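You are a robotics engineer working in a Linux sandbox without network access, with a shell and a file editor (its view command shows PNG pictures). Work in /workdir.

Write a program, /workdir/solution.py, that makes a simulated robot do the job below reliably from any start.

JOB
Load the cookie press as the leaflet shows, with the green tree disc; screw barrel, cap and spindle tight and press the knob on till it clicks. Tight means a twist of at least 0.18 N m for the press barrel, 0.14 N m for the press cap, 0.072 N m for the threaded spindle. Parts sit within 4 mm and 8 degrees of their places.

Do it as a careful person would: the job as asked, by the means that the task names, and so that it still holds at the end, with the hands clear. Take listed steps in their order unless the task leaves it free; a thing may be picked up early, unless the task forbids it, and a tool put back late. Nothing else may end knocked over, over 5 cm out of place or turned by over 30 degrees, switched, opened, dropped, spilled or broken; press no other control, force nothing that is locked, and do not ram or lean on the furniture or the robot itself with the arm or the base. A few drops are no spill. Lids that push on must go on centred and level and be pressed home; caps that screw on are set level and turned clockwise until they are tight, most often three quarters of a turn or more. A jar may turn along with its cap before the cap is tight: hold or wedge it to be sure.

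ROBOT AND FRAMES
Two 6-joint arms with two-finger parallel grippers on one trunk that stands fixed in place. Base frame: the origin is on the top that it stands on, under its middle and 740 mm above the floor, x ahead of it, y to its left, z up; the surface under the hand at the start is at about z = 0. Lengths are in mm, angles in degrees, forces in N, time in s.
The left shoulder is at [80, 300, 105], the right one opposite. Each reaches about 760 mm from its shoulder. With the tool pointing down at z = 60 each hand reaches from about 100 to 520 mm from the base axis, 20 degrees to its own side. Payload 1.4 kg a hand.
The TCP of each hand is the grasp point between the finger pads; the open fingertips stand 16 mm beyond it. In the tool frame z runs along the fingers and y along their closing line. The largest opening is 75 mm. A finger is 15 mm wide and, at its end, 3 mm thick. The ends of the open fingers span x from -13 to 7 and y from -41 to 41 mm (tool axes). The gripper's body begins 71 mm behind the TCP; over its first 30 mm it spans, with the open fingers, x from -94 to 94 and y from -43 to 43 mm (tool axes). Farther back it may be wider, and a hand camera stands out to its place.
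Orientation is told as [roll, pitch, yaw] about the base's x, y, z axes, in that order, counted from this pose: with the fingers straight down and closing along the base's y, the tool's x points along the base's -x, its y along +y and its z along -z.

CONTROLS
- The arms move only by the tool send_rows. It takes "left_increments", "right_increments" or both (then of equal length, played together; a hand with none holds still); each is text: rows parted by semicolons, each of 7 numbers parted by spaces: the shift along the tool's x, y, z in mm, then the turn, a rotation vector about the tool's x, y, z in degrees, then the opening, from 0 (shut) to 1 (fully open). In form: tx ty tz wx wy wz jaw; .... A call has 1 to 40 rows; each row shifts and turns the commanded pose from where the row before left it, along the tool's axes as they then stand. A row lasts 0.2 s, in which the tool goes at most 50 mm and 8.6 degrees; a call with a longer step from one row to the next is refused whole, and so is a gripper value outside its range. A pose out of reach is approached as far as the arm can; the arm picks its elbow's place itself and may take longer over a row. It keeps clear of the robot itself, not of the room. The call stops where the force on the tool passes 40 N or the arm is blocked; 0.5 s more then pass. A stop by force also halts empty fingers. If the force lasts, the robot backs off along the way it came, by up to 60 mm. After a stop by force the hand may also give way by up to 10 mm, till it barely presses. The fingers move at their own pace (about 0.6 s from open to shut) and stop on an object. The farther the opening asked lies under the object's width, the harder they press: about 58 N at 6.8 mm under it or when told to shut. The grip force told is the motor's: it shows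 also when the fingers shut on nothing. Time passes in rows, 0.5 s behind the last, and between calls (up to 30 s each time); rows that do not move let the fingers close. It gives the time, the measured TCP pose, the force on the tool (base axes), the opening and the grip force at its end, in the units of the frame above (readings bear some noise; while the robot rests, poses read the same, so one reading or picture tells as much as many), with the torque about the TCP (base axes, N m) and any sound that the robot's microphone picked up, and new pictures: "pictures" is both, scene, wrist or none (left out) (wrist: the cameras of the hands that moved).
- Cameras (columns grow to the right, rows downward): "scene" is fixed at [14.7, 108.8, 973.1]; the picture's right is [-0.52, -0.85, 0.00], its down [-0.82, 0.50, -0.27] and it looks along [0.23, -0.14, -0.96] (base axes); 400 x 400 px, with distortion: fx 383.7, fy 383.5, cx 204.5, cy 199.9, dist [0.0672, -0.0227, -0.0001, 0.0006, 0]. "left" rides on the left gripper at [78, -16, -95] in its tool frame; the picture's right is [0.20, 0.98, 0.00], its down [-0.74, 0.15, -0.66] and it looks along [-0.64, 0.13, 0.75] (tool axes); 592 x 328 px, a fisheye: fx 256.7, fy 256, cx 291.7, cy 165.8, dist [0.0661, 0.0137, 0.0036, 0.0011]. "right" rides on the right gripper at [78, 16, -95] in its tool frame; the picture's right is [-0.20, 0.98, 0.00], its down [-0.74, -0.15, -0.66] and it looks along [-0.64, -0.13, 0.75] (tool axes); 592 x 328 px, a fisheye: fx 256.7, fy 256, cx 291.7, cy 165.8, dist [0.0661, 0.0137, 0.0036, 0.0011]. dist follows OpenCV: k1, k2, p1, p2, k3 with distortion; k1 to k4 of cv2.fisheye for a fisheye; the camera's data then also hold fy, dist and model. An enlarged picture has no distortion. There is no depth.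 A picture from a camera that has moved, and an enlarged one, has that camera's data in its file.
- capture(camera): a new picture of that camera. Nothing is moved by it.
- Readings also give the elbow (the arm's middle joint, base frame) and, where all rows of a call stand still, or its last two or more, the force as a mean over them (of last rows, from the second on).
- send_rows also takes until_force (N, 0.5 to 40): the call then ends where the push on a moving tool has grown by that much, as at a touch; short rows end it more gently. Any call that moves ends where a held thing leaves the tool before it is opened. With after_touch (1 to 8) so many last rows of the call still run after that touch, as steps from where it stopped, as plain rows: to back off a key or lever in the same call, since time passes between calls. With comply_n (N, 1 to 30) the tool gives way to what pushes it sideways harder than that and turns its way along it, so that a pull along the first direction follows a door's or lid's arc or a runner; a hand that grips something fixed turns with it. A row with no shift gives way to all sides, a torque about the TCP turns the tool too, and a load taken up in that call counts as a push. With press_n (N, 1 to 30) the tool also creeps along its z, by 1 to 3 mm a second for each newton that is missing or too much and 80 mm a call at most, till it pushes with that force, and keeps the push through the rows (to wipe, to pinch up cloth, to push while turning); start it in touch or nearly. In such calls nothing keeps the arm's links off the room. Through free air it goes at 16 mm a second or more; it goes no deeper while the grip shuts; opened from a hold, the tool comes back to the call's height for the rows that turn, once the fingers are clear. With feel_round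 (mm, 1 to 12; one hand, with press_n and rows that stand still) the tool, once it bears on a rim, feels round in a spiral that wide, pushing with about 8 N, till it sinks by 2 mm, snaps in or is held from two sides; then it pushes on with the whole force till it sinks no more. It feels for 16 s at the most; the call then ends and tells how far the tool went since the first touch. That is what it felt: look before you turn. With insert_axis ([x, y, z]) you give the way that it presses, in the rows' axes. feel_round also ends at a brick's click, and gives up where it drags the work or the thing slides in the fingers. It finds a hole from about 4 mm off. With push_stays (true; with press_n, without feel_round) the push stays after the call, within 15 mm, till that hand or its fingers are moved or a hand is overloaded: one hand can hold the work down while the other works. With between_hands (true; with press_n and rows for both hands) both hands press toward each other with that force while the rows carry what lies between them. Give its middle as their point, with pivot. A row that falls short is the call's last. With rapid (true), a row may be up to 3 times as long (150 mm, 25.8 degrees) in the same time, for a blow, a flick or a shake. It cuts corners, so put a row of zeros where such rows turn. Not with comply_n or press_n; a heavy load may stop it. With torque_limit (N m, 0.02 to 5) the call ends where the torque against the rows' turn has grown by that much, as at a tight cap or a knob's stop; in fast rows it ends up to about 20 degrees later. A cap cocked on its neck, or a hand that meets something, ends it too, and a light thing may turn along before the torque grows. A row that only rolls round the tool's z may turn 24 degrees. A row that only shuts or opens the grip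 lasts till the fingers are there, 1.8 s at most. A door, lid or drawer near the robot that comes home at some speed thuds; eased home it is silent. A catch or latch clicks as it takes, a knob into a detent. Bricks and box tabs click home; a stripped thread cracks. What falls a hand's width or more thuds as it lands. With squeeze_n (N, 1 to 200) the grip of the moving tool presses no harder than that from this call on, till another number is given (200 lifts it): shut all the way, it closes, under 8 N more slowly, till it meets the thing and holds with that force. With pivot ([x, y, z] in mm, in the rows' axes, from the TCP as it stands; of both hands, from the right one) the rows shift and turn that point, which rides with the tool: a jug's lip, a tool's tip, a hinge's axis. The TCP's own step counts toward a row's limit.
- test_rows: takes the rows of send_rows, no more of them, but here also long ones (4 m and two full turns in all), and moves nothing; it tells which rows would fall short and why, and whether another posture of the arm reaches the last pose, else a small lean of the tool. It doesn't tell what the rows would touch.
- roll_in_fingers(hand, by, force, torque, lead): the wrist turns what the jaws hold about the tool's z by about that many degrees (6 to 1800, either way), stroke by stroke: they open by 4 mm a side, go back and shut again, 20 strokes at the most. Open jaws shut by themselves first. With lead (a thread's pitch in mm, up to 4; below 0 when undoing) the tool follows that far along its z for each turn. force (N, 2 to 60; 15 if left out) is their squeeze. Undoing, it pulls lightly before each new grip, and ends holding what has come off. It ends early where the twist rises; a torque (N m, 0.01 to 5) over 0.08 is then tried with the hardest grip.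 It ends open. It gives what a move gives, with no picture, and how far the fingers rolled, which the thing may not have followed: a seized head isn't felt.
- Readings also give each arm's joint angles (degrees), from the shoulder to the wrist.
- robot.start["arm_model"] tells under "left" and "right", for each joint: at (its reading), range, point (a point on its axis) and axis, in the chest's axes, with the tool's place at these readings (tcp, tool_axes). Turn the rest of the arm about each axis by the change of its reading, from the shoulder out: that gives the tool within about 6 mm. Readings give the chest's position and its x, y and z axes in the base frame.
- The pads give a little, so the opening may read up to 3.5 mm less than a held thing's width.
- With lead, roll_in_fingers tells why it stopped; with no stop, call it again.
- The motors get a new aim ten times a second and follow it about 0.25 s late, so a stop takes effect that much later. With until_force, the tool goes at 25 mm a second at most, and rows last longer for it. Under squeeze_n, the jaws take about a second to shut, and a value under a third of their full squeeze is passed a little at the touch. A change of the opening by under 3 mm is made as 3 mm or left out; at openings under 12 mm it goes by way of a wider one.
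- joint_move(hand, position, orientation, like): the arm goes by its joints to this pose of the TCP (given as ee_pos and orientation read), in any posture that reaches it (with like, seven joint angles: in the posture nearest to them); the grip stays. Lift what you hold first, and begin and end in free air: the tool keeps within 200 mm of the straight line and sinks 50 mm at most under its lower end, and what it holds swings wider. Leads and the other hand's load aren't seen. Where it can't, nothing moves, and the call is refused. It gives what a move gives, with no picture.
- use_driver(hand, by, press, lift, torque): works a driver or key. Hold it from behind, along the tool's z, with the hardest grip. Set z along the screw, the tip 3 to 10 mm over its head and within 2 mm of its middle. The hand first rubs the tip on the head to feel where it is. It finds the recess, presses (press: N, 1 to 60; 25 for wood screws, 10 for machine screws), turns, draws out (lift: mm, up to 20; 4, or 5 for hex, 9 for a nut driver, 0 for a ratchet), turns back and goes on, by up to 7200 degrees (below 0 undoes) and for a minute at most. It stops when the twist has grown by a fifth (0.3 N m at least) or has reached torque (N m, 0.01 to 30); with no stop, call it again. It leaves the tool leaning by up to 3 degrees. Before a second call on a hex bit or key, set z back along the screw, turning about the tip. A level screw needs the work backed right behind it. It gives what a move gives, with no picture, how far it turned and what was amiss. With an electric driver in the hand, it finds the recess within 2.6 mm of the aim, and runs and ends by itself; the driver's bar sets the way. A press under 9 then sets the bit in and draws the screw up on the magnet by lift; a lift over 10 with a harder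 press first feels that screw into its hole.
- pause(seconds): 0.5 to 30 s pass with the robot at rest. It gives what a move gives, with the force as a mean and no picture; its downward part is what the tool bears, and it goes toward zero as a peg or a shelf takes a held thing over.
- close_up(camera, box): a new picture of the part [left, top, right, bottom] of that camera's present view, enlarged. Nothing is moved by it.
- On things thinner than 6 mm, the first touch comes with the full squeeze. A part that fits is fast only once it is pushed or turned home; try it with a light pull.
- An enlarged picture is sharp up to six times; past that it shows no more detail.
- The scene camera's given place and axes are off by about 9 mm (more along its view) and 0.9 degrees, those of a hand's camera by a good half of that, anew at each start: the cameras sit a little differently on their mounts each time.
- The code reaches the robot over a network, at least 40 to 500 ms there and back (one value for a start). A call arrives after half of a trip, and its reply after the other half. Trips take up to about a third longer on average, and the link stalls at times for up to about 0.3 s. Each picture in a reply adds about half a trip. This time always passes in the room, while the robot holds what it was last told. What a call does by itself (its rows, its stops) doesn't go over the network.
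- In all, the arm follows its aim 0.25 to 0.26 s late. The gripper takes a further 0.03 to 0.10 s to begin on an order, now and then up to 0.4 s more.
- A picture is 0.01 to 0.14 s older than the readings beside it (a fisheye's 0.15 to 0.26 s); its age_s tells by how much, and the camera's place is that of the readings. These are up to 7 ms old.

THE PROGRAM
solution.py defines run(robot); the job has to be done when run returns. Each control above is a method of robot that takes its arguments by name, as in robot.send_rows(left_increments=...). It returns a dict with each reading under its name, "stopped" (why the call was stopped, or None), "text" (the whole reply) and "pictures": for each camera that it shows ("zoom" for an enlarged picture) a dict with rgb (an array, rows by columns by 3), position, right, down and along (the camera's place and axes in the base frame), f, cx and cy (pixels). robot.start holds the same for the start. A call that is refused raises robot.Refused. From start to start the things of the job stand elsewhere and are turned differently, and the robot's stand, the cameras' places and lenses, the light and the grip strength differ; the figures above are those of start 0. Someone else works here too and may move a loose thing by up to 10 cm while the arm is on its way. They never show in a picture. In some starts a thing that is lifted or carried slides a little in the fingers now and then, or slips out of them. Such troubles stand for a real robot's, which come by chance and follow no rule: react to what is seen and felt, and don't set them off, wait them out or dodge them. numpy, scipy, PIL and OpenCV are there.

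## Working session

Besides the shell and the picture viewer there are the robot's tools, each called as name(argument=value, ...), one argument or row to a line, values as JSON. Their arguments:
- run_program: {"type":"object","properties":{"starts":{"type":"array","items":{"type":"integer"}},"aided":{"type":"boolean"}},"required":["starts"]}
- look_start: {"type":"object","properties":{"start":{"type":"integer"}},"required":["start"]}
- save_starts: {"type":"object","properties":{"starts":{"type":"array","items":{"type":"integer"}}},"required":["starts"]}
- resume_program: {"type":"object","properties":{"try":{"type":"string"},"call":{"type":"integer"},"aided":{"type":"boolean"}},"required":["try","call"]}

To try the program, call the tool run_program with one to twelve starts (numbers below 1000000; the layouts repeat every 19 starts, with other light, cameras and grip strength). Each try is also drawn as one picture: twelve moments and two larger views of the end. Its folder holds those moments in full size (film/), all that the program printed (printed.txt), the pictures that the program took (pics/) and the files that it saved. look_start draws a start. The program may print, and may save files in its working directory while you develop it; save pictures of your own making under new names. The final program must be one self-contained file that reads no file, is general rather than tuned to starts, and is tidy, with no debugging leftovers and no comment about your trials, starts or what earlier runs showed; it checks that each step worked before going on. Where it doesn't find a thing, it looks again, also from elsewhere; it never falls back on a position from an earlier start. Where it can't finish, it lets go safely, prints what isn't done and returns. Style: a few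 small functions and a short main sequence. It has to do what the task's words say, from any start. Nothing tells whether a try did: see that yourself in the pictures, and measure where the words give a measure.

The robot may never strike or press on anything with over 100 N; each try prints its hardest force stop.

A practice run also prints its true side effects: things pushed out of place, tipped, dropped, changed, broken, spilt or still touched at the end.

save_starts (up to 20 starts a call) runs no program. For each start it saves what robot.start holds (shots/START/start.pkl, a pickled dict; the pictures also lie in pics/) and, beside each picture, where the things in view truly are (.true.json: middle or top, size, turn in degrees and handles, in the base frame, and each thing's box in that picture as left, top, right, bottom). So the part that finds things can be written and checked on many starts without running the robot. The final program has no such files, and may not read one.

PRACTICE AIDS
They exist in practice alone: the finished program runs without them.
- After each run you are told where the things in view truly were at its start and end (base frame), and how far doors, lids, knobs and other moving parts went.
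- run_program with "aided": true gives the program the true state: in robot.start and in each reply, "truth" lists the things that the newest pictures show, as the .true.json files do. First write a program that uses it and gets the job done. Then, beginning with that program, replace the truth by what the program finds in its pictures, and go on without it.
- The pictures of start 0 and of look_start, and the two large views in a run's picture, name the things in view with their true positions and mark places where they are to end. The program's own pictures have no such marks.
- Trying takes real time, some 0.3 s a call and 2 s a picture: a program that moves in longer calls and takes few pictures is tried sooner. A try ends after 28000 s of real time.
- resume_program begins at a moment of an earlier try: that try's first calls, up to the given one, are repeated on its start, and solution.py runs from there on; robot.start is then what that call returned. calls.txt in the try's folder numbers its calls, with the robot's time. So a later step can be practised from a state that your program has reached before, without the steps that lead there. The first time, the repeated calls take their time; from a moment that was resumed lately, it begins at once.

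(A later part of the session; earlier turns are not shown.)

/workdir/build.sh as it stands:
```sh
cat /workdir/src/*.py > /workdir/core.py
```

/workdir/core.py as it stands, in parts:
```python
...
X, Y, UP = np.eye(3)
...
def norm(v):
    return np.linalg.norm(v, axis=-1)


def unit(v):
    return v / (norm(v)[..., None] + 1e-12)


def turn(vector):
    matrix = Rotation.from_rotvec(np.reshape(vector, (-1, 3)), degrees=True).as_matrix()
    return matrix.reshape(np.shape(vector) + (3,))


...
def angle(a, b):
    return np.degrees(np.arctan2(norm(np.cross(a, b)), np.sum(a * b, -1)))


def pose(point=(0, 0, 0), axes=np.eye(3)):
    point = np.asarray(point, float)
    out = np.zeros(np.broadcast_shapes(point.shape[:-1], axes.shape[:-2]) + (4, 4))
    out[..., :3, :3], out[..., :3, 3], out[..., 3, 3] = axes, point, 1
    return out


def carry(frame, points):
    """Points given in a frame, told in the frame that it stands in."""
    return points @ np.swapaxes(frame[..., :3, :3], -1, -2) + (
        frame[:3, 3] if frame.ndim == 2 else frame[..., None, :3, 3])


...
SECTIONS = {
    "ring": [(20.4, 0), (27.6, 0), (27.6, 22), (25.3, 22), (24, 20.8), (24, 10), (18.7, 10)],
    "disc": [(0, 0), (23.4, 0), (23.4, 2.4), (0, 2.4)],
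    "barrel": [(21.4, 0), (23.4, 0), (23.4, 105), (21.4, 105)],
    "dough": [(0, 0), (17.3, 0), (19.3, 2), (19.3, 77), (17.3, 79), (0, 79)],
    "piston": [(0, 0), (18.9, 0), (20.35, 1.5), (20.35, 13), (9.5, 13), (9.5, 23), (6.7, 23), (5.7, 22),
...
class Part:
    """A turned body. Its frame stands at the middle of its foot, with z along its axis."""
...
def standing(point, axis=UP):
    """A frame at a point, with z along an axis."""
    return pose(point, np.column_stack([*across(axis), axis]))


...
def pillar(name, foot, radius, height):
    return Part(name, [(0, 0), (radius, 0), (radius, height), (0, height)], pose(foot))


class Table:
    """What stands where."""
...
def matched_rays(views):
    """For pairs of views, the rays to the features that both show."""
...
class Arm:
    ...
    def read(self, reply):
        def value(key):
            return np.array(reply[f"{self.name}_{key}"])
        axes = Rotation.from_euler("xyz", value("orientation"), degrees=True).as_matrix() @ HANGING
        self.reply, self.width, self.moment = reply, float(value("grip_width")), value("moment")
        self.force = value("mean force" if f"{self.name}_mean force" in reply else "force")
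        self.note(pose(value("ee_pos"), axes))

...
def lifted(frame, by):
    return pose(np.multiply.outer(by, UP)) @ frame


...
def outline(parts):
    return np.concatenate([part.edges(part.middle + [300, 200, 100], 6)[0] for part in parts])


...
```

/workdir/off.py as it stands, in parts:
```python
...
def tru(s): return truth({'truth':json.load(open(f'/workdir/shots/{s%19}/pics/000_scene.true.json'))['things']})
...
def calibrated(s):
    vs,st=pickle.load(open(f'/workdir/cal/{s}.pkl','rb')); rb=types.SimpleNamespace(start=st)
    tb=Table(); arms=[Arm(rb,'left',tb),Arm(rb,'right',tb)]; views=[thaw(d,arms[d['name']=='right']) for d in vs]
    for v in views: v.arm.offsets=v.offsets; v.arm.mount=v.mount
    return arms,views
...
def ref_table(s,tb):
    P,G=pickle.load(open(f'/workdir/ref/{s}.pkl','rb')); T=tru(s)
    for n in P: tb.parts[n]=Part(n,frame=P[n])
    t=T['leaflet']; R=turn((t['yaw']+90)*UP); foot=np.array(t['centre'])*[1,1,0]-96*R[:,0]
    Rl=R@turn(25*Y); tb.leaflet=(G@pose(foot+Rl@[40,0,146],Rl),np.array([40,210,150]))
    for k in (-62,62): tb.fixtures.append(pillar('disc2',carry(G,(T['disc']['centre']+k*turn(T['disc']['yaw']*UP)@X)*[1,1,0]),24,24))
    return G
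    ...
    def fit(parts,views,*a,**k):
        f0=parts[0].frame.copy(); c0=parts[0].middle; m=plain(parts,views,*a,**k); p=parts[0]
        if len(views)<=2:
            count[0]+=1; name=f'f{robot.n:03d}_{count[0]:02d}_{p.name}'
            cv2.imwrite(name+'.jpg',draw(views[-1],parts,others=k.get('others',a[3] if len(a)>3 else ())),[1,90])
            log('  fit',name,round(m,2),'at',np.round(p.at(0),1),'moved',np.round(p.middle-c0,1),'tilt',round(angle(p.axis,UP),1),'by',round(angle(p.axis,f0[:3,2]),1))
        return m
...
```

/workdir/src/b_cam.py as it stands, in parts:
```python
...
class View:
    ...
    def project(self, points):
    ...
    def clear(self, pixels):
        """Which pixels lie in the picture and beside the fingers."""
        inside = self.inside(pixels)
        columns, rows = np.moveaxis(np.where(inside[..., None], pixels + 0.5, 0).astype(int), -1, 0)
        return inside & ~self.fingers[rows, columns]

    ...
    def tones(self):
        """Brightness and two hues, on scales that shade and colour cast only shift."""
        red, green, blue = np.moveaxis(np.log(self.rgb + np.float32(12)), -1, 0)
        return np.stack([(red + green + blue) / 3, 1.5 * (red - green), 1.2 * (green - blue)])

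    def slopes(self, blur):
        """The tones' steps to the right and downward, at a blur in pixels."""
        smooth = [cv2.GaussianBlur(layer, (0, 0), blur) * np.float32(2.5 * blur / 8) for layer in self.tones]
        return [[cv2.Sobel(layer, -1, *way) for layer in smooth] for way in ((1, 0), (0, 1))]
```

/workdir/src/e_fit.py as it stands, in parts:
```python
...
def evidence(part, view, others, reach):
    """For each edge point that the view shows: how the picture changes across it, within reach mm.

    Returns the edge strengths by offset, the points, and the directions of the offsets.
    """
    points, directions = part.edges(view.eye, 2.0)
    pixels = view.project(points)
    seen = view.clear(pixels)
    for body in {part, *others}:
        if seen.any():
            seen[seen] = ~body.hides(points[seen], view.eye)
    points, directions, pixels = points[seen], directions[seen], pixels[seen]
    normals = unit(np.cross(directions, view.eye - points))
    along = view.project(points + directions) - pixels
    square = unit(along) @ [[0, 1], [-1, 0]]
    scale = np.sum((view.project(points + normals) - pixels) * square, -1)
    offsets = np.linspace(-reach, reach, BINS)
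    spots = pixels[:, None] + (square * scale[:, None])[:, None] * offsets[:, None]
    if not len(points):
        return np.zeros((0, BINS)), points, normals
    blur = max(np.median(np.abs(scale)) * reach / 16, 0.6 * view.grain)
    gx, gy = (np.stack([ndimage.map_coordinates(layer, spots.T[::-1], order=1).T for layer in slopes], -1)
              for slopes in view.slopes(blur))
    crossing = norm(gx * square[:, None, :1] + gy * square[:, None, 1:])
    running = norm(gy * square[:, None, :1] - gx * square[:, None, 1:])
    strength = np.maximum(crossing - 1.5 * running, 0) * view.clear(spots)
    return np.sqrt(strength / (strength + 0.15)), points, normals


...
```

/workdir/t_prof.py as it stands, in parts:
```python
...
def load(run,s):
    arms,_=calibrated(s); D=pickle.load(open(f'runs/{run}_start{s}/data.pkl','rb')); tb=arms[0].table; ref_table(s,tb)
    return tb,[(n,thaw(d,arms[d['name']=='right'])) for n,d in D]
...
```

View /workdir/tmp/m.png

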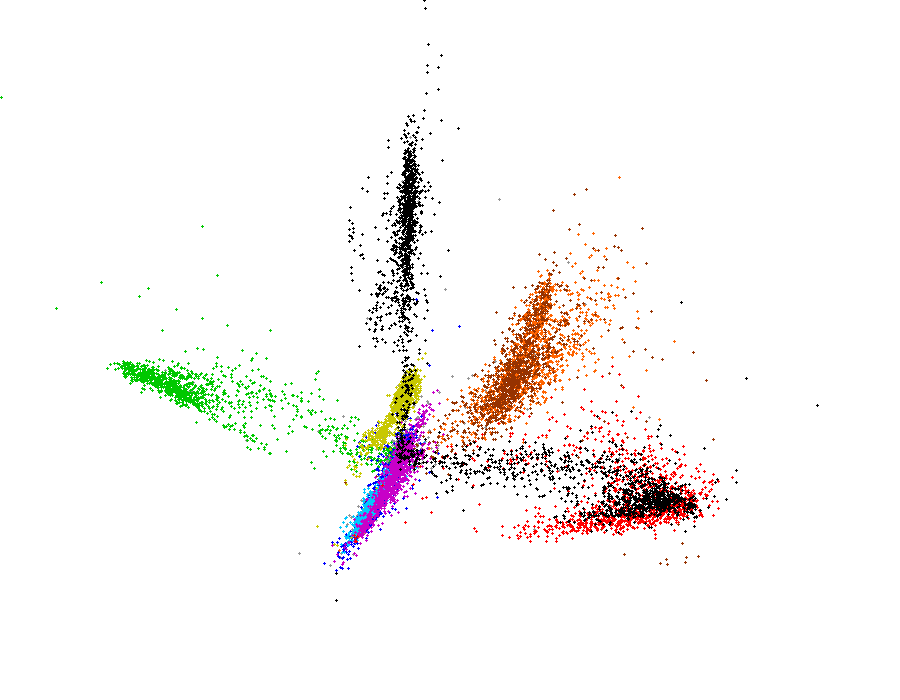

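```bash
cd /workdir && cat > src/f_find.py <<'E'
# ---------------------------------------------------------------- finding things

# Colours against the table's wood: the mean and the spread of brightness and two hues.
LOOKS = {
    "wood": [(-0.05, 0, 0), (0.25, 0.025, 0.06)],
    "green": [(-0.4, -1.15, 0.2), (0.3, 0.25, 0.12)],
    "yellow": [(0, -0.5, 0.8), (0.3, 0.15, 0.22)],
    "red": [(-0.5, 1.25, -0.18), (0.3, 0.28, 0.1)],
    "orange": [(-0.8, 0.42, 0.3), (0.35, 0.13, 0.16)],
    "cream": [(0, -0.105, 0.15), (0.3, 0.03, 0.09)],
    "white": [(0.25, -0.02, -0.23), (0.25, 0.03, 0.05)],
    "steel": [(-0.3, 0.01, -0.16), (0.45, 0.035, 0.09)],
}
COLOURS = {"disc": "green", "cross disc": "yellow", "knob": "red", "star disc": "red", "ring": "orange",
           "cap": "orange", "dough": "cream", "barrel": "steel", "piston": "white", "spindle": "steel"}
VOXEL, CORNER, GRID = 4, np.array([0, -480, 2]), (160, 240, 32)
RESTS = [UP, -UP] + [turn(yaw * UP) @ turn(tilt * Y) @ UP for tilt, step in ((45, 45), (90, 15))
                     for yaw in range(0, 360, step)]


def colour_shares(view, wood):
    """For each pixel, how likely it has each of the looks."""
    tones = cv2.GaussianBlur(np.moveaxis(view.tones, 0, -1), (0, 0), 0.8) - wood
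    tones[..., 1] -= 0.65 * tones[..., 2]
    odds = {look: np.exp(-np.sum(((tones - mean) / spread) ** 2, -1) / 2) / np.prod(spread)
            for look, (mean, spread) in LOOKS.items()}
    return np.stack([odds[look] / (odds[look] + 3 * odds["wood"] + 3) for look in LOOKS], -1).astype(np.float32)


def colour_votes(views):
    """For each look, in how many of the views each voxel over the table shows it."""
    voxels = (np.moveaxis(np.indices(GRID), 0, -1) * VOXEL + CORNER).astype(np.float32)
    votes, count = np.zeros((*GRID, len(LOOKS)), np.float32), np.full(GRID, 1.5, np.float32)
    for view in views:
        pixels = view.project(voxels)
        seen = view.clear(pixels)
        columns, rows = np.moveaxis((pixels + 0.5).astype(int), -1, 0)
        top = np.s_[30:100, 25:-25, 0]
        if seen[top].sum() < 400:
            continue
        wood = np.median(view.tones[:, rows[top][seen[top]], columns[top][seen[top]]], axis=1)
        votes[seen] += colour_shares(view, wood)[rows[seen], columns[seen]]
        count += seen
    return voxels, dict(zip(LOOKS, np.moveaxis(votes / count[..., None], -1, 0)))


def resting_places(part, votes):
    """The likeliest ways for a part to rest on the table: its colour within it, and none of it around."""
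    solid = pillar("hull", (0, 0, 0), part.radius, part.height) if part.name == "barrel" else part
    solid.frame = pose()
    cloud = np.random.default_rng(0).uniform(-1, 1, (30000, 3)) * (np.array([part.radius] * 2 + [part.height / 2]) + 12)
    gap = solid.gap(cloud + solid.middle)
    inner, outer = cloud[gap < 0][:150], cloud[(gap > 5) & (gap < 12)][:150]
    layers, found = np.pad(np.moveaxis(votes, 2, 0), ((0, 0), (20, 20), (20, 20))), []

    def mean(points):
        cells = np.rint((points - CORNER * UP) / VOXEL).astype(int) + [20, 20, 0]
        cells = cells[(cells[:, 2] >= 0) & (cells[:, 2] < GRID[2])]
        return sum(layers[z, x:x + GRID[0], y:y + GRID[1]] for x, y, z in cells) / len(cells)

    for axis, floor in itertools.product(RESTS, (4, 22) if part.height < 5 else (6,)):
        frame = standing((0, 0, 0), axis)
        frame = lifted(frame, floor - carry(frame, inner)[:, 2].min())
        score = mean(carry(frame, inner)) - mean(carry(frame, outer))
        for _ in range(3):
            cell = np.unravel_index(score.argmax(), score.shape)
            place = pose(np.append(CORNER[:2] + np.multiply(cell, VOXEL), 0)) @ frame @ pose(-solid.middle)
            found.append((score[cell] * (1.3 if abs(axis[2]) == 1 else 1), place))
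            score[max(cell[0] - 8, 0):cell[0] + 9, max(cell[1] - 8, 0):cell[1] + 9] = -1
    return sorted(found, key=lambda entry: -entry[0])


def best_views(part, views, count=6):
    def worth(view):
        return view.clear(view.project(outline([part]))).mean() / norm(view.eye - part.middle)
    return [view for view in sorted(views, key=worth)[-count:] if worth(view) > 0]


def find(table, name, views, voxels, votes):
    """Puts a part on the table's map, where it best fits the views."""
    part = Part(name, SECTIONS[name.split()[-1]])
    table.parts.pop(name, None)
    votes = votes[COLOURS[name]].copy()
    votes[votes > 0.1] *= table.gap(voxels[votes > 0.1]) > 2
    tried, options = [], []
    for score, frame in resting_places(part, votes):
        part.frame = frame
        if len(tried) == 4 or (options and score < 0.5 * options[0][2]):
            break
        if not any(norm(middle - part.middle) < 25 and (abs(axis @ part.axis) > 0.6) and (axis @ part.axis > 0 or name in SYMMETRIC or "disc" in name) for middle, axis in tried):
            tried.append((part.middle, part.axis))
            merit = fit([part], best_views(part, views), 3, (7, 7, 0), part.frame @ pose(part.height / 2 * UP))
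            options.append((merit, part.frame, score))
    DEBUG.append((name, [(round(m, 2), round(float(s), 2), np.round(carry(f, part.height / 2 * UP)), round(angle(f[:3, 2], UP))) for m, f, s in options]))
    merit, part.frame, score = max(options, key=lambda option: option[0] * option[2] ** 0.5)
    table.parts[name] = part


SYMMETRIC = ("barrel", "dough")
DEBUG = []


def find_leaflet(views):
    """The box round the leaflet, from the features that lie in its leaning plane."""
    points = []
    for i, j, a, b in matched_rays(views):
        a, b, base = a @ views[i].frame[:3, :3].T, b @ views[j].frame[:3, :3].T, views[j].eye - views[i].eye
        square = np.cross(a, b)
        good = (np.abs(unit(square) @ base) < 2) & (norm(square) > 0.15)
        points.append((views[i].eye + a * (np.sum(np.cross(base, b) * square, -1) / norm(square) ** 2)[:, None])[good])
    points = np.concatenate(points)
    points = points[np.all((points > [250, -500, 15]) & (points < [750, 500, 300]), -1)]
    trios = points[np.random.default_rng(0).integers(len(points), size=(500, 3))]
    normals = unit(np.cross(trios[:, 1] - trios[:, 0], trios[:, 2] - trios[:, 0]))
    near = np.abs(points @ normals.T - np.sum(normals * trios[:, 0], -1)) < 5
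    points = points[near[:, (near.sum(0) * (np.abs(normals[:, 0]) > 0.5)).argmax()]]
    normal = np.linalg.svd(points - points.mean(0), full_matrices=False)[2][2]
    back = normal * np.sign(normal[0])
    side = unit(np.cross(UP, back))
    frame = pose(points.mean(0), np.column_stack([back, side, np.cross(back, side)]))
    ends = np.percentile((points - points.mean(0)) @ side, [0.5, 99.5])
    half = np.array([40, np.ptp(ends) / 2 + 25, 160])
    return frame @ pose([half[0] - 2, ends.mean(), half[2] - 10 - frame[2, 3] / frame[2, 2]]), half
E
python - <<'E'
p='/workdir/src/b_cam.py'; s=open(p).read()
s=s.replace('''        smooth = [cv2.GaussianBlur(layer, (0, 0), blur) * np.float32(2.5 * blur / 8) for layer in self.tones]
        return [[cv2.Sobel(layer, -1, *way) for layer in smooth] for way in ((1, 0), (0, 1))]''','''        smooth = cv2.GaussianBlur(self.tones, (0, 0), blur) * np.float32(2.5 * blur / 8)
        return cv2.Sobel(smooth, -1, 1, 0), cv2.Sobel(smooth, -1, 0, 1)''')
s=s.replace("1.2 * (green - blue)])","1.2 * (green - blue)], -1)")
open(p,'w').write(s)
p='/workdir/src/e_fit.py'; s=open(p).read()
s=s.replace('''    gx, gy = (np.stack([ndimage.map_coordinates(layer, spots.T[::-1], order=1).T for layer in slopes], -1)
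              for slopes in view.slopes(blur))''','''    gx, gy = (cv2.remap(slope, spots.astype(np.float32), None, cv2.INTER_LINEAR) for slope in view.slopes(blur))''')
open(p,'w').write(s)
p='/workdir/src/f_find.py'; s=open(p).read()
s=s.replace("np.moveaxis(view.tones, 0, -1)","view.tones").replace("view.tones[:, rows[top][seen[top]], columns[top][seen[top]]], axis=1","view.tones[rows[top], columns[top]][seen[top]], axis=0")
s=s.replace("columns, rows = np.moveaxis((pixels + 0.5).astype(int), -1, 0)","columns, rows = np.moveaxis(np.where(seen[..., None], pixels + 0.5, 0).astype(int), -1, 0)")
open(p,'w').write(s)
E
sh build.sh
cat > t_find.py <<'E'
from off import *
for s in map(int,sys.argv[1:]):
    t=time.time(); arms,views=calibrated(s); tb=Table(); ref=Table(); ref_table(s,ref); core.DEBUG.clear()
    tb.leaflet=find_leaflet(views); vox,votes=colour_votes(views); t1=time.time()-t
    for n in COLOURS: find(tb,n,views,vox,votes)
    out=[]; T=tru(s); G=pickle.load(open(f'ref/{s}.pkl','rb'))[1]
    for (n,opt) in core.DEBUG:
        p=tb.parts[n]; e=norm(p.middle-carry(G,np.array(T[n]['centre']))); tl=angle(p.axis,UP); te=abs(min(tl,180-tl if n in SYMMETRIC or 'disc' in n else 999)-min(T[n]['tilt'],180-T[n]['tilt']))
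        out.append(f'{n[:4]} {e:.0f}/{te:.0f}')
        if e>7 or te>8: print('   BAD',s,n,T[n]['centre'],T[n]['tilt'],opt)
    f,h=tb.leaflet; print(s,*out,'leaf',np.round(carry(np.linalg.inv(ref.leaflet[0]),f[:3,3])),round(h[1]),round(angle(f[:3,2],UP)),f'{t1:.0f}s {time.time()-t:.0f}s',flush=True)
    pickle.dump((tb,core.DEBUG),open(f'tmp/table{s}.pkl','wb'))
E
export OMP_NUM_THREADS=1; (python t_find.py 0 1 2 3 4 > tmp/o1 2>&1 & python t_find.py 5 6 7 8 9 > tmp/o2 2>&1; wait); cat tmp/o1 tmp/o2 | cut -c1-330
```

```text
   BAD 0 disc [187.0, 185.0, 23.0] 0 [(0.04, 0.48, array([195., 181.,  24.]), 179), (0.05, 0.3, array([197., 209.,  10.]), 170), (0.07, 0.28, array([172., 172.,  29.]), 84), (0.07, 0.27, array([194., 179.,  23.]), 97)]
   BAD 0 cross disc [183.0, 123.0, 23.0] 0 [(0.04, 0.5, array([191., 119.,  24.]), 3), (0.06, 0.3, array([189., 118.,  23.]), 93), (0.08, 0.28, array([214., 117.,  30.]), 101)]
   BAD 0 knob [141.0, -249.0, 18.0] 21 [(0.06, 0.61, array([ 141., -254.,   19.]), 17), (0.07, 0.56, array([ 142., -253.,   17.]), 172), (0.08, 0.53, array([201., 243.,  17.]), 172), (0.07, 0.48, array([201., 242.,  21.]), 3)]
   BAD 0 star disc [190.0, 247.0, 23.0] 0 [(0.04, 0.46, array([ 141., -250.,   21.]), 13), (0.07, 0.42, array([ 143., -275.,    6.]), 18), (0.05, 0.42, array([204., 267.,   8.]), 179), (0.06, 0.29, array([ 151., -261.,   26.]), 97)]
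   BAD 0 barrel [382.0, 75.0, 24.0] 90 [(0.04, 0.35, array([ 623., -361.,   50.]), 164), (0.04, 0.33, array([408., 151.,  35.]), 100), (0.03, 0.33, array([615., 189.,  61.]), 6), (0.04, 0.32, array([618., -24.,  61.]), 11)]
   BAD 0 piston [202.0, -168.0, 19.0] 0 [(0.09, 0.68, array([ 203., -172.,   11.]), 179), (0.09, 0.56, array([ 203., -172.,   20.]), 2), (0.07, 0.5, array([ 201., -175.,   18.]), 83), (0.06, 0.48, array([ 202., -165.,   17.]), 101)]
   BAD 0 spindle [290.0, -250.0, 62.0] 0 [(0.06, 0.41, array([ 399., -151.,    9.]), 89), (0.07, 0.39, array([ 398., -158.,   11.]), 86), (0.06, 0.39, array([ 400., -101.,   11.]), 87), (0.06, 0.39, array([403., -76.,  10.]), 90)]
0 disc 26/84 cros 25/79 knob 498/151 star 521/18 ring 1/1 cap 2/3 doug 2/1 barr 87/10 pist 9/179 spin 155/86 leaf [12.  7. -3.] 213 31 8s 22s
   BAD 1 disc [242.0, 67.0, 23.0] 0 [(0.03, 0.52, array([249.,  62.,  23.]), 179), (0.06, 0.28, array([247.,  59.,  25.]), 86), (0.06, 0.28, array([235.,  51.,  32.]), 92)]
   BAD 1 cross disc [224.0, 8.0, 23.0] 0 [(0.04, 0.5, array([229.,   3.,  23.]), 179), (0.06, 0.3, array([207., -10.,  29.]), 83), (0.07, 0.28, array([229.,   8.,  21.]), 95), (0.05, 0.27, array([243.,   7.,  25.]), 86)]
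   BAD 1 knob [258.0, -345.0, 18.0] 0 [(0.06, 0.69, array([ 250., -352.,   18.]), 2), (0.08, 0.63, array([ 250., -352.,   14.]), 172), (0.07, 0.54, array([270., 120.,  16.]), 169), (0.05, 0.51, array([269., 120.,  20.]), 4)]
   BAD 1 star disc [259.0, 127.0, 23.0] 0 [(0.03, 0.54, array([269., 120.,  23.]), 179), (0.05, 0.41, array([ 254., -383.,    6.]), 3), (0.05, 0.31, array([274., 137.,   7.]), 171), (0.06, 0.31, array([ 245., -336.,   29.]), 39)]
   BAD 1 ring [236.0, -147.0, 11.0] 0 [(0.07, 0.51, array([ 235., -152.,   11.]), 1), (0.08, 0.46, array([ 235., -151.,   12.]), 177), (0.1, 0.44, array([ 346., -214.,   12.]), 2), (0.09, 0.4, array([ 347., -214.,   14.]), 179)]
   BAD 1 cap [349.0, -204.0, 21.0] 0 [(0.06, 0.42, array([ 235., -152.,   18.]), 4), (0.1, 0.37, array([ 345., -214.,    9.]), 177), (0.08, 0.32, array([ 232., -141.,   15.]), 176), (0.09, 0.29, array([ 346., -214.,   19.]), 1)]
   BAD 1 barrel [339.0, -31.0, 31.0] 90 [(0.04, 0.45, array([622.,  12.,  65.]), 170), (0.04, 0.41, array([ 620., -103.,   63.]), 166), (0.04, 0.4, array([ 615., -207.,   52.]), 171), (0.04, 0.38, array([615., -40.,  59.]), 7)]
   BAD 1 piston [243.0, -265.0, 19.0] 0 [(0.09, 0.69, array([ 238., -271.,   11.]), 177), (0.09, 0.63, array([ 238., -271.,   19.]), 0), (0.07, 0.5, array([ 231., -271.,   23.]), 79), (0.04, 0.49, array([ 443., -295.,   25.]), 86)]
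   BAD 1 spindle [344.0, -347.0, 62.0] 0 [(0.04, 0.46, array([632.,  11.,  58.]), 1), (0.06, 0.44, array([ 435., -262.,   10.]), 92), (0.04, 0.43, array([636., -25.,  63.]), 9), (0.04, 0.43, array([623.,  20.,  58.]), 165)]
1 disc 19/88 cros 6/85 knob 4/172 star 503/3 ring 126/2 cap 12/177 doug 1/1 barr 286/80 pist 8/177 spin 147/92 leaf [11.  6. -1.] 215 31 7s 23s
   BAD 2 cross disc [235.0, 98.0, 23.0] 0 [(0.03, 0.49, array([234.,  89.,  27.]), 178), (0.05, 0.3, array([233.,  90.,  24.]), 88), (0.04, 0.29, array([241., 116.,   0.]), 166), (0.05, 0.29, array([211.,  78.,  27.]), 79)]
   BAD 2 knob [245.0, -216.0, 18.0] 0 [(0.07, 0.61, array([ 234., -221.,   23.]), 3), (0.07, 0.58, array([ 234., -221.,   20.]), 168), (0.07, 0.5, array([238., 211.,  21.]), 167), (0.07, 0.48, array([237., 211.,  28.]), 26)]
   BAD 2 star disc [235.0, 222.0, 23.0] 0 [(0.06, 0.54, array([ 234., -221.,   22.]), 9), (0.04, 0.43, array([244., 235.,  11.]), 177), (0.04, 0.35, array([ 241., -256.,    6.]), 2), (0.05, 0.31, array([ 232., -214.,   27.]), 99)]
   BAD 2 ring [235.0, -29.0, 11.0] 0 [(0.07, 0.62, array([229., -37.,  15.]), 1), (0.08, 0.55, array([229., -37.,  14.]), 176), (0.07, 0.45, array([ 345., -191.,   14.]), 4), (0.07, 0.44, array([ 346., -191.,   18.]), 178)]
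   BAD 2 barrel [351.0, 135.0, 32.0] 90 [(0.03, 0.45, array([620., 148.,  63.]), 172), (0.03, 0.38, array([613.,  99.,  51.]), 176), (0.03, 0.36, array([614., -54.,  58.]), 7), (0.04, 0.34, array([611.,  52.,  50.]), 172)]
   BAD 2 piston [186.0, -138.0, 19.0] 0 [(0.1, 0.64, array([ 178., -144.,   16.]), 179), (0.08, 0.54, array([ 177., -147.,   24.]), 37), (0.07, 0.5, array([ 174., -143.,   24.]), 37), (0.07, 0.49, array([ 175., -147.,   21.]), 86)]
   BAD 2 spindle [327.0, -247.0, 62.0] 0 [(0.04, 0.42, array([629.,  21.,  60.]), 8), (0.03, 0.4, array([603.,  63.,  57.]), 175), (0.04, 0.39, array([629., -37.,  56.]), 12), (0.03, 0.38, array([631., 152.,  64.]), 11)]
2 disc 2/2 cros 3/88 knob 435/167 star 435/9 ring 1/176 cap 3/2 doug 4/1 barr 270/82 pist 7/179 spin 420/8 leaf [10.  3. -7.] 215 31 7s 23s
   BAD 3 disc [235.0, 160.0, 23.0] 0 [(0.03, 0.49, array([243., 157.,  23.]), 179), (0.04, 0.31, array([248., 174.,  10.]), 176), (0.07, 0.28, array([219., 154.,  31.]), 78), (0.06, 0.28, array([240., 150.,  27.]), 101)]
   BAD 3 cross disc [235.0, 98.0, 23.0] 0 [(0.03, 0.52, array([241.,  96.,  23.]), 178), (0.04, 0.32, array([247., 110.,   7.]), 176), (0.06, 0.29, array([240.,  94.,  22.]), 87), (0.06, 0.27, array([226.,  81.,  32.]), 84)]
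   BAD 3 star disc [235.0, 222.0, 23.0] 0 [(0.06, 0.59, array([ 214., -240.,   16.]), 170), (0.04, 0.56, array([244., 219.,  23.]), 179), (0.04, 0.38, array([250., 244.,   7.]), 178), (0.07, 0.31, array([ 211., -233.,   29.]), 50)]
   BAD 3 ring [257.0, -38.0, 11.0] 0 [(0.08, 0.54, array([260., -41.,  11.]), 1), (0.08, 0.46, array([260., -41.,  10.]), 177), (0.09, 0.43, array([ 353., -155.,   13.]), 2), (0.07, 0.39, array([ 354., -154.,   16.]), 175)]
   BAD 3 cap [352.0, -150.0, 21.0] 0 [(0.07, 0.41, array([260., -40.,  20.]), 2), (0.1, 0.34, array([ 352., -154.,   11.]), 177), (0.09, 0.27, array([ 353., -155.,   19.]), 0), (0.07, 0.26, array([254., -22.,  19.]), 174)]
   BAD 3 barrel [329.0, 90.0, 32.0] 90 [(0.04, 0.51, array([ 617., -118.,   54.]), 168), (0.04, 0.5, array([614.,  83.,  65.]), 167), (0.03, 0.47, array([ 618., -189.,   58.]), 175), (0.04, 0.4, array([617., -14.,  56.]), 3)]
   BAD 3 piston [261.0, -146.0, 19.0] 0 [(0.1, 0.71, array([ 263., -149.,   10.]), 177), (0.09, 0.57, array([ 263., -149.,   19.]), 1), (0.07, 0.49, array([ 258., -154.,   16.]), 81), (0.06, 0.48, array([ 254., -148.,   26.]), 102)]
   BAD 3 spindle [340.0, -241.0, 62.0] 0 [(0.03, 0.46, array([ 629., -151.,   60.]), 3), (0.04, 0.46, array([634., -93.,  57.]), 5), (0.06, 0.44, array([ 448., -138.,   11.]), 88), (0.03, 0.43, array([ 621., -106.,   57.]), 177)]
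3 disc 25/78 cros 23/84 knob 1/2 star 460/10 ring 146/2 cap 11/177 doug 3/1 barr 349/78 pist 9/177 spin 161/88 leaf [11.  4. -2.] 215 31 7s 23s
   BAD 4 cross disc [222.0, 143.0, 23.0] 0 [(0.04, 0.49, array([228., 135.,  26.]), 178), (0.04, 0.31, array([232., 155.,   8.]), 174), (0.06, 0.3, array([227., 136.,  22.]), 96), (0.04, 0.29, array([213., 116.,  24.]), 80)]
   BAD 4 star disc [252.0, 264.0, 23.0] 0 [(0.04, 0.57, array([259., 253.,  24.]), 178), (0.05, 0.56, array([ 288., -220.,    4.]), 178), (0.09, 0.36, array([ 280., -189.,   17.]), 172), (0.03, 0.34, array([266., 289.,   5.]), 176)]
   BAD 4 ring [242.0, -25.0, 11.0] 0 [(0.07, 0.57, array([245., -32.,  13.]), 1), (0.08, 0.52, array([245., -32.,  14.]), 175), (0.07, 0.42, array([ 393., -118.,   20.]), 5), (0.06, 0.33, array([ 393., -118.,   20.]), 168)]
   BAD 4 barrel [392.0, 64.0, 24.0] 90 [(0.04, 0.5, array([619., -77.,  56.]), 172), (0.03, 0.48, array([614., 125.,  66.]), 169), (0.04, 0.47, array([610.,  -7.,  66.]), 163), (0.03, 0.41, array([616., 152.,  57.]), 7)]
   BAD 4 spindle [340.0, -250.0, 62.0] 0 [(0.04, 0.52, array([631., -50.,  60.]), 3), (0.03, 0.45, array([ 630., -113.,   56.]), 13), (0.05, 0.43, array([ 441., -158.,   14.]), 90), (0.04, 0.42, array([626., -61.,  60.]), 175)]
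4 disc 2/2 cros 2/84 knob 3/3 star 446/8 ring 2/175 cap 3/1 doug 2/1 barr 260/82 pist 3/2 spin 151/90 leaf [11.  7. -4.] 213 31 6s 21s
   BAD 5 cross disc [185.0, 148.0, 23.0] 0 [(0.04, 0.48, array([177., 145.,  26.]), 179), (0.06, 0.33, array([178., 169.,   7.]), 174), (0.06, 0.31, array([177., 144.,  23.]), 98), (0.05, 0.28, array([163., 125.,  25.]), 88)]
   BAD 5 knob [288.0, -147.0, 18.0] 0 [(0.07, 0.61, array([ 272., -151.,   16.]), 166), (0.07, 0.58, array([ 272., -151.,   20.]), 3), (0.08, 0.48, array([182., 268.,  18.]), 171), (0.06, 0.47, array([ 271., -150.,   19.]), 99)]
   BAD 5 star disc [185.0, 272.0, 23.0] 0 [(0.04, 0.53, array([181., 267.,  25.]), 179), (0.06, 0.39, array([ 284., -183.,    0.]), 3), (0.05, 0.29, array([181., 260.,  20.]), 89), (0.07, 0.28, array([ 262., -151.,   36.]), 36)]
   BAD 5 ring [211.0, 25.0, 11.0] 0 [(0.09, 0.59, array([200.,  21.,  14.]), 1), (0.09, 0.54, array([200.,  22.,  15.]), 179), (0.11, 0.5, array([273., -69.,  15.]), 1), (0.1, 0.46, array([274., -68.,  14.]), 176)]
   BAD 5 cap [287.0, -64.0, 21.0] 0 [(0.08, 0.42, array([201.,  21.,  23.]), 1), (0.1, 0.34, array([273., -69.,  12.]), 179), (0.1, 0.31, array([273., -68.,  31.]), 44), (0.09, 0.3, array([266., -72.,  30.]), 93)]
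   BAD 5 barrel [324.0, 190.0, 32.0] 90 [(0.03, 0.35, array([617., 457.,  62.]), 2), (0.03, 0.32, array([ 618., -327.,   57.]), 172), (0.03, 0.31, array([616., -82.,  57.]), 167), (0.04, 0.31, array([617., 227.,  67.]), 10)]
   BAD 5 piston [190.0, -100.0, 19.0] 0 [(0.12, 0.67, array([ 176., -102.,   13.]), 178), (0.08, 0.53, array([ 176., -105.,   20.]), 43), (0.08, 0.5, array([177., -97.,  26.]), 95), (0.08, 0.48, array([ 172., -101.,   21.]), 39)]
   BAD 5 spindle [290.0, -200.0, 62.0] 0 [(0.04, 0.43, array([625., 232.,  61.]), 5), (0.02, 0.4, array([631., 470.,  63.]), 5), (0.04, 0.38, array([633., -69.,  59.]), 12), (0.05, 0.37, array([ 374., -109.,   61.]), 170)]
5 disc 1/2 cros 31/6 knob 5/166 star 464/3 ring 116/1 cap 12/179 doug 2/1 barr 305/80 pist 8/178 spin 140/170 leaf [10. -0. -5.] 215 31 7s 22s
   BAD 6 disc [241.0, 177.0, 23.0] 0 [(0.03, 0.5, array([249., 178.,  24.]), 180), (0.04, 0.31, array([247., 169.,  29.]), 106), (0.05, 0.28, array([254., 195.,  11.]), 176)]
   BAD 6 cross disc [223.0, 117.0, 23.0] 0 [(0.03, 0.51, array([230., 119.,  24.]), 179), (0.06, 0.31, array([232., 126.,  15.]), 172), (0.05, 0.3, array([229., 118.,  23.]), 89), (0.04, 0.28, array([216., 113.,  33.]), 101)]
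   BAD 6 star disc [260.0, 236.0, 23.0] 0 [(0.03, 0.56, array([268., 236.,  24.]), 180), (0.05, 0.35, array([ 285., -254.,    1.]), 4), (0.02, 0.34, array([275., 267.,   5.]), 177), (0.04, 0.29, array([257., 203.,  35.]), 50)]
   BAD 6 ring [263.0, -42.0, 11.0] 0 [(0.07, 0.54, array([268., -42.,  11.]), 1), (0.07, 0.48, array([268., -42.,  10.]), 178), (0.08, 0.44, array([ 373., -138.,   14.]), 1), (0.07, 0.42, array([ 375., -138.,   15.]), 167)]
   BAD 6 barrel [303.0, 141.0, 32.0] 90 [(0.03, 0.4, array([613., -75.,  60.]), 178), (0.03, 0.39, array([616., 131.,  62.]), 168), (0.03, 0.38, array([618., 158.,  62.]), 24), (0.03, 0.36, array([ 616., -136.,   51.]), 178)]
   BAD 6 spindle [340.0, -250.0, 62.0] 0 [(0.04, 0.5, array([627., -47.,  55.]), 6), (0.06, 0.44, array([ 435., -110.,   11.]), 91), (0.03, 0.44, array([ 632., -102.,   59.]), 9), (0.06, 0.43, array([ 434., -154.,   11.]), 92)]
6 disc 22/4 cros 12/8 knob 1/2 star 491/4 ring 142/1 cap 2/2 doug 2/3 barr 373/88 pist 1/1 spin 141/92 leaf [11.  9. -2.] 213 31 7s 22s
   BAD 7 disc [227.0, 102.0, 23.0] 0 [(0.03, 0.52, array([229., 103.,  23.]), 179), (0.05, 0.31, array([227., 102.,  22.]), 91), (0.05, 0.3, array([233., 118.,   8.]), 176), (0.07, 0.29, array([205.,  93.,  29.]), 99)]
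   BAD 7 star disc [227.0, 164.0, 23.0] 0 [(0.03, 0.54, array([229., 165.,  24.]), 180), (0.05, 0.34, array([ 259., -304.,    4.]), 1), (0.06, 0.34, array([232., 185.,   8.]), 176), (0.05, 0.29, array([227., 153.,  27.]), 86)]
   BAD 7 ring [229.0, -93.0, 11.0] 0 [(0.07, 0.53, array([229., -93.,  10.]), 0), (0.07, 0.48, array([229., -93.,  11.]), 175), (0.09, 0.44, array([ 305., -180.,   12.]), 2), (0.08, 0.36, array([ 305., -179.,   13.]), 176)]
   BAD 7 cap [306.0, -178.0, 21.0] 0 [(0.06, 0.44, array([229., -93.,  17.]), 4), (0.09, 0.33, array([ 304., -179.,    9.]), 179), (0.05, 0.29, array([224., -74.,  25.]), 172), (0.09, 0.26, array([ 305., -179.,   19.]), 2)]
   BAD 7 barrel [381.0, 41.0, 31.0] 98 [(0.05, 0.36, array([618., -23.,  62.]), 15), (0.03, 0.36, array([617.,  94.,  64.]), 6), (0.07, 0.35, array([ 431., -223.,   34.]), 90), (0.03, 0.35, array([ 613., -119.,   55.]), 12)]
   BAD 7 spindle [340.0, -300.0, 62.0] 0 [(0.04, 0.41, array([ 431., -234.,   56.]), 174), (0.04, 0.41, array([634., 121.,  60.]), 2), (0.06, 0.4, array([ 431., -110.,   12.]), 88), (0.05, 0.4, array([431., -91.,  11.]), 89)]
7 disc 26/81 cros 1/1 knob 1/2 star 26/4 ring 115/2 cap 12/179 doug 0/1 barr 267/8 pist 1/1 spin 218/88 leaf [11.  7. -1.] 212 31 9s 25s
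   BAD 8 disc [235.0, 160.0, 23.0] 0 [(0.03, 0.51, array([229., 159.,  24.]), 179), (0.06, 0.3, array([228., 155.,  23.]), 92), (0.06, 0.28, array([205., 153.,  27.]), 100), (0.04, 0.27, array([235., 183.,   5.]), 173)]
   BAD 8 cross disc [235.0, 98.0, 23.0] 0 [(0.03, 0.53, array([228.,  97.,  24.]), 178), (0.05, 0.33, array([227.,  96.,  22.]), 88), (0.04, 0.31, array([233., 114.,   6.]), 169), (0.04, 0.28, array([214.,  90.,  32.]), 95)]
   BAD 8 knob [396.0, -240.0, 16.0] 15 [(0.05, 0.57, array([ 384., -244.,   15.]), 14), (0.06, 0.56, array([ 384., -244.,   12.]), 169), (0.08, 0.53, array([230., 221.,  20.]), 167), (0.07, 0.48, array([230., 222.,  25.]), 25)]
   BAD 8 star disc [235.0, 222.0, 23.0] 0 [(0.04, 0.46, array([235., 247.,   7.]), 175), (0.07, 0.44, array([ 383., -244.,   16.]), 3), (0.07, 0.4, array([ 385., -244.,   12.]), 2), (0.05, 0.27, array([241., 215.,   1.]), 10)]
   BAD 8 ring [229.0, -25.0, 11.0] 0 [(0.06, 0.56, array([220., -26.,  12.]), 1), (0.08, 0.51, array([220., -27.,  13.]), 174), (0.08, 0.45, array([ 341., -105.,   13.]), 3), (0.07, 0.4, array([ 341., -104.,   12.]), 174)]
   BAD 8 cap [351.0, -101.0, 21.0] 0 [(0.06, 0.44, array([220., -26.,  21.]), 0), (0.09, 0.33, array([ 340., -105.,   10.]), 177), (0.08, 0.27, array([ 342., -104.,   20.]), 1), (0.06, 0.25, array([ 332., -108.,   32.]), 91)]
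   BAD 8 barrel [361.0, 121.0, 31.0] 90 [(0.04, 0.4, array([609., 141.,  58.]), 174), (0.04, 0.39, array([611., -89.,  55.]), 175), (0.02, 0.39, array([616., 111.,  63.]), 1), (0.04, 0.31, array([ 431., -168.,   27.]), 90)]
   BAD 8 piston [215.0, -243.0, 19.0] 0 [(0.1, 0.68, array([ 204., -245.,   13.]), 176), (0.1, 0.58, array([ 204., -245.,   21.]), 1), (0.06, 0.51, array([ 197., -240.,   23.]), 89), (0.03, 0.49, array([ 443., -212.,   24.]), 88)]
   BAD 8 spindle [340.0, -250.0, 62.0] 0 [(0.04, 0.51, array([632., -58.,  57.]), 11), (0.04, 0.44, array([ 434., -178.,   12.]), 92), (0.05, 0.43, array([ 437., -114.,   11.]), 89), (0.03, 0.43, array([604., -73.,  60.]), 178)]
8 disc 25/80 cros 2/88 knob 490/152 star 488/3 ring 144/3 cap 12/177 doug 1/1 barr 330/85 pist 8/176 spin 184/89 leaf [11. 10. -3.] 210 31 7s 23s
   BAD 9 disc [179.0, 210.0, 23.0] 0 [(0.04, 0.48, array([170., 213.,  26.]), 178), (0.05, 0.31, array([170., 244.,   7.]), 170), (0.06, 0.27, array([147., 200.,  29.]), 86), (0.05, 0.27, array([168., 205.,  27.]), 102)]
   BAD 9 cross disc [181.0, 148.0, 23.0] 0 [(0.04, 0.49, array([174., 152.,  26.]), 178), (0.05, 0.32, array([174., 186.,  -1.]), 172), (0.06, 0.31, array([173., 151.,  25.]), 99), (0.05, 0.29, array([153., 134.,  27.]), 86)]
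   BAD 9 knob [157.0, -159.0, 18.0] 0 [(0.05, 0.57, array([ 157., -156.,   18.]), 177), (0.05, 0.56, array([ 158., -155.,   22.]), 1), (0.07, 0.52, array([167., 275.,  18.]), 171), (0.06, 0.47, array([167., 275.,  26.]), 27)]
   BAD 9 star disc [177.0, 272.0, 23.0] 0 [(0.09, 0.49, array([ 157., -157.,   24.]), 4), (0.05, 0.49, array([165., 311.,   7.]), 176), (0.07, 0.43, array([ 157., -182.,    7.]), 5), (0.07, 0.3, array([ 157., -153.,   21.]), 93)]
   BAD 9 ring [195.0, 18.0, 11.0] 0 [(0.07, 0.57, array([191.,  22.,  14.]), 1), (0.09, 0.56, array([190.,  23.,  14.]), 177), (0.08, 0.45, array([322., -45.,  10.]), 5), (0.07, 0.38, array([325., -42.,  18.]), 167)]
   BAD 9 barrel [267.0, 150.0, 32.0] 90 [(0.04, 0.37, array([617., 457.,  60.]), 20), (0.03, 0.35, array([ 618., -287.,   56.]), 159), (0.03, 0.33, array([625., 423.,  31.]), 90), (0.04, 0.33, array([624., 293.,  57.]), 20)]
   BAD 9 piston [290.0, -140.0, 19.0] 0 [(0.08, 0.72, array([ 289., -131.,   12.]), 178), (0.08, 0.54, array([ 290., -132.,   20.]), 2), (0.07, 0.53, array([ 284., -137.,   18.]), 99), (0.05, 0.5, array([ 282., -130.,   20.]), 82)]
   BAD 9 spindle [290.0, -200.0, 62.0] 0 [(0.02, 0.43, array([634., 467.,  60.]), 5), (0.05, 0.41, array([633., 262.,  65.]), 178), (0.03, 0.38, array([629., 468.,  60.]), 178), (0.03, 0.37, array([ 633., -292.,   63.]), 7)]
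9 disc 27/86 cros 1/81 knob 431/171 star 433/4 ring 2/177 cap 3/0 doug 2/1 barr 390/70 pist 10/178 spin 569/178 leaf [10.  3. -6.] 217 31 7s 21s
```

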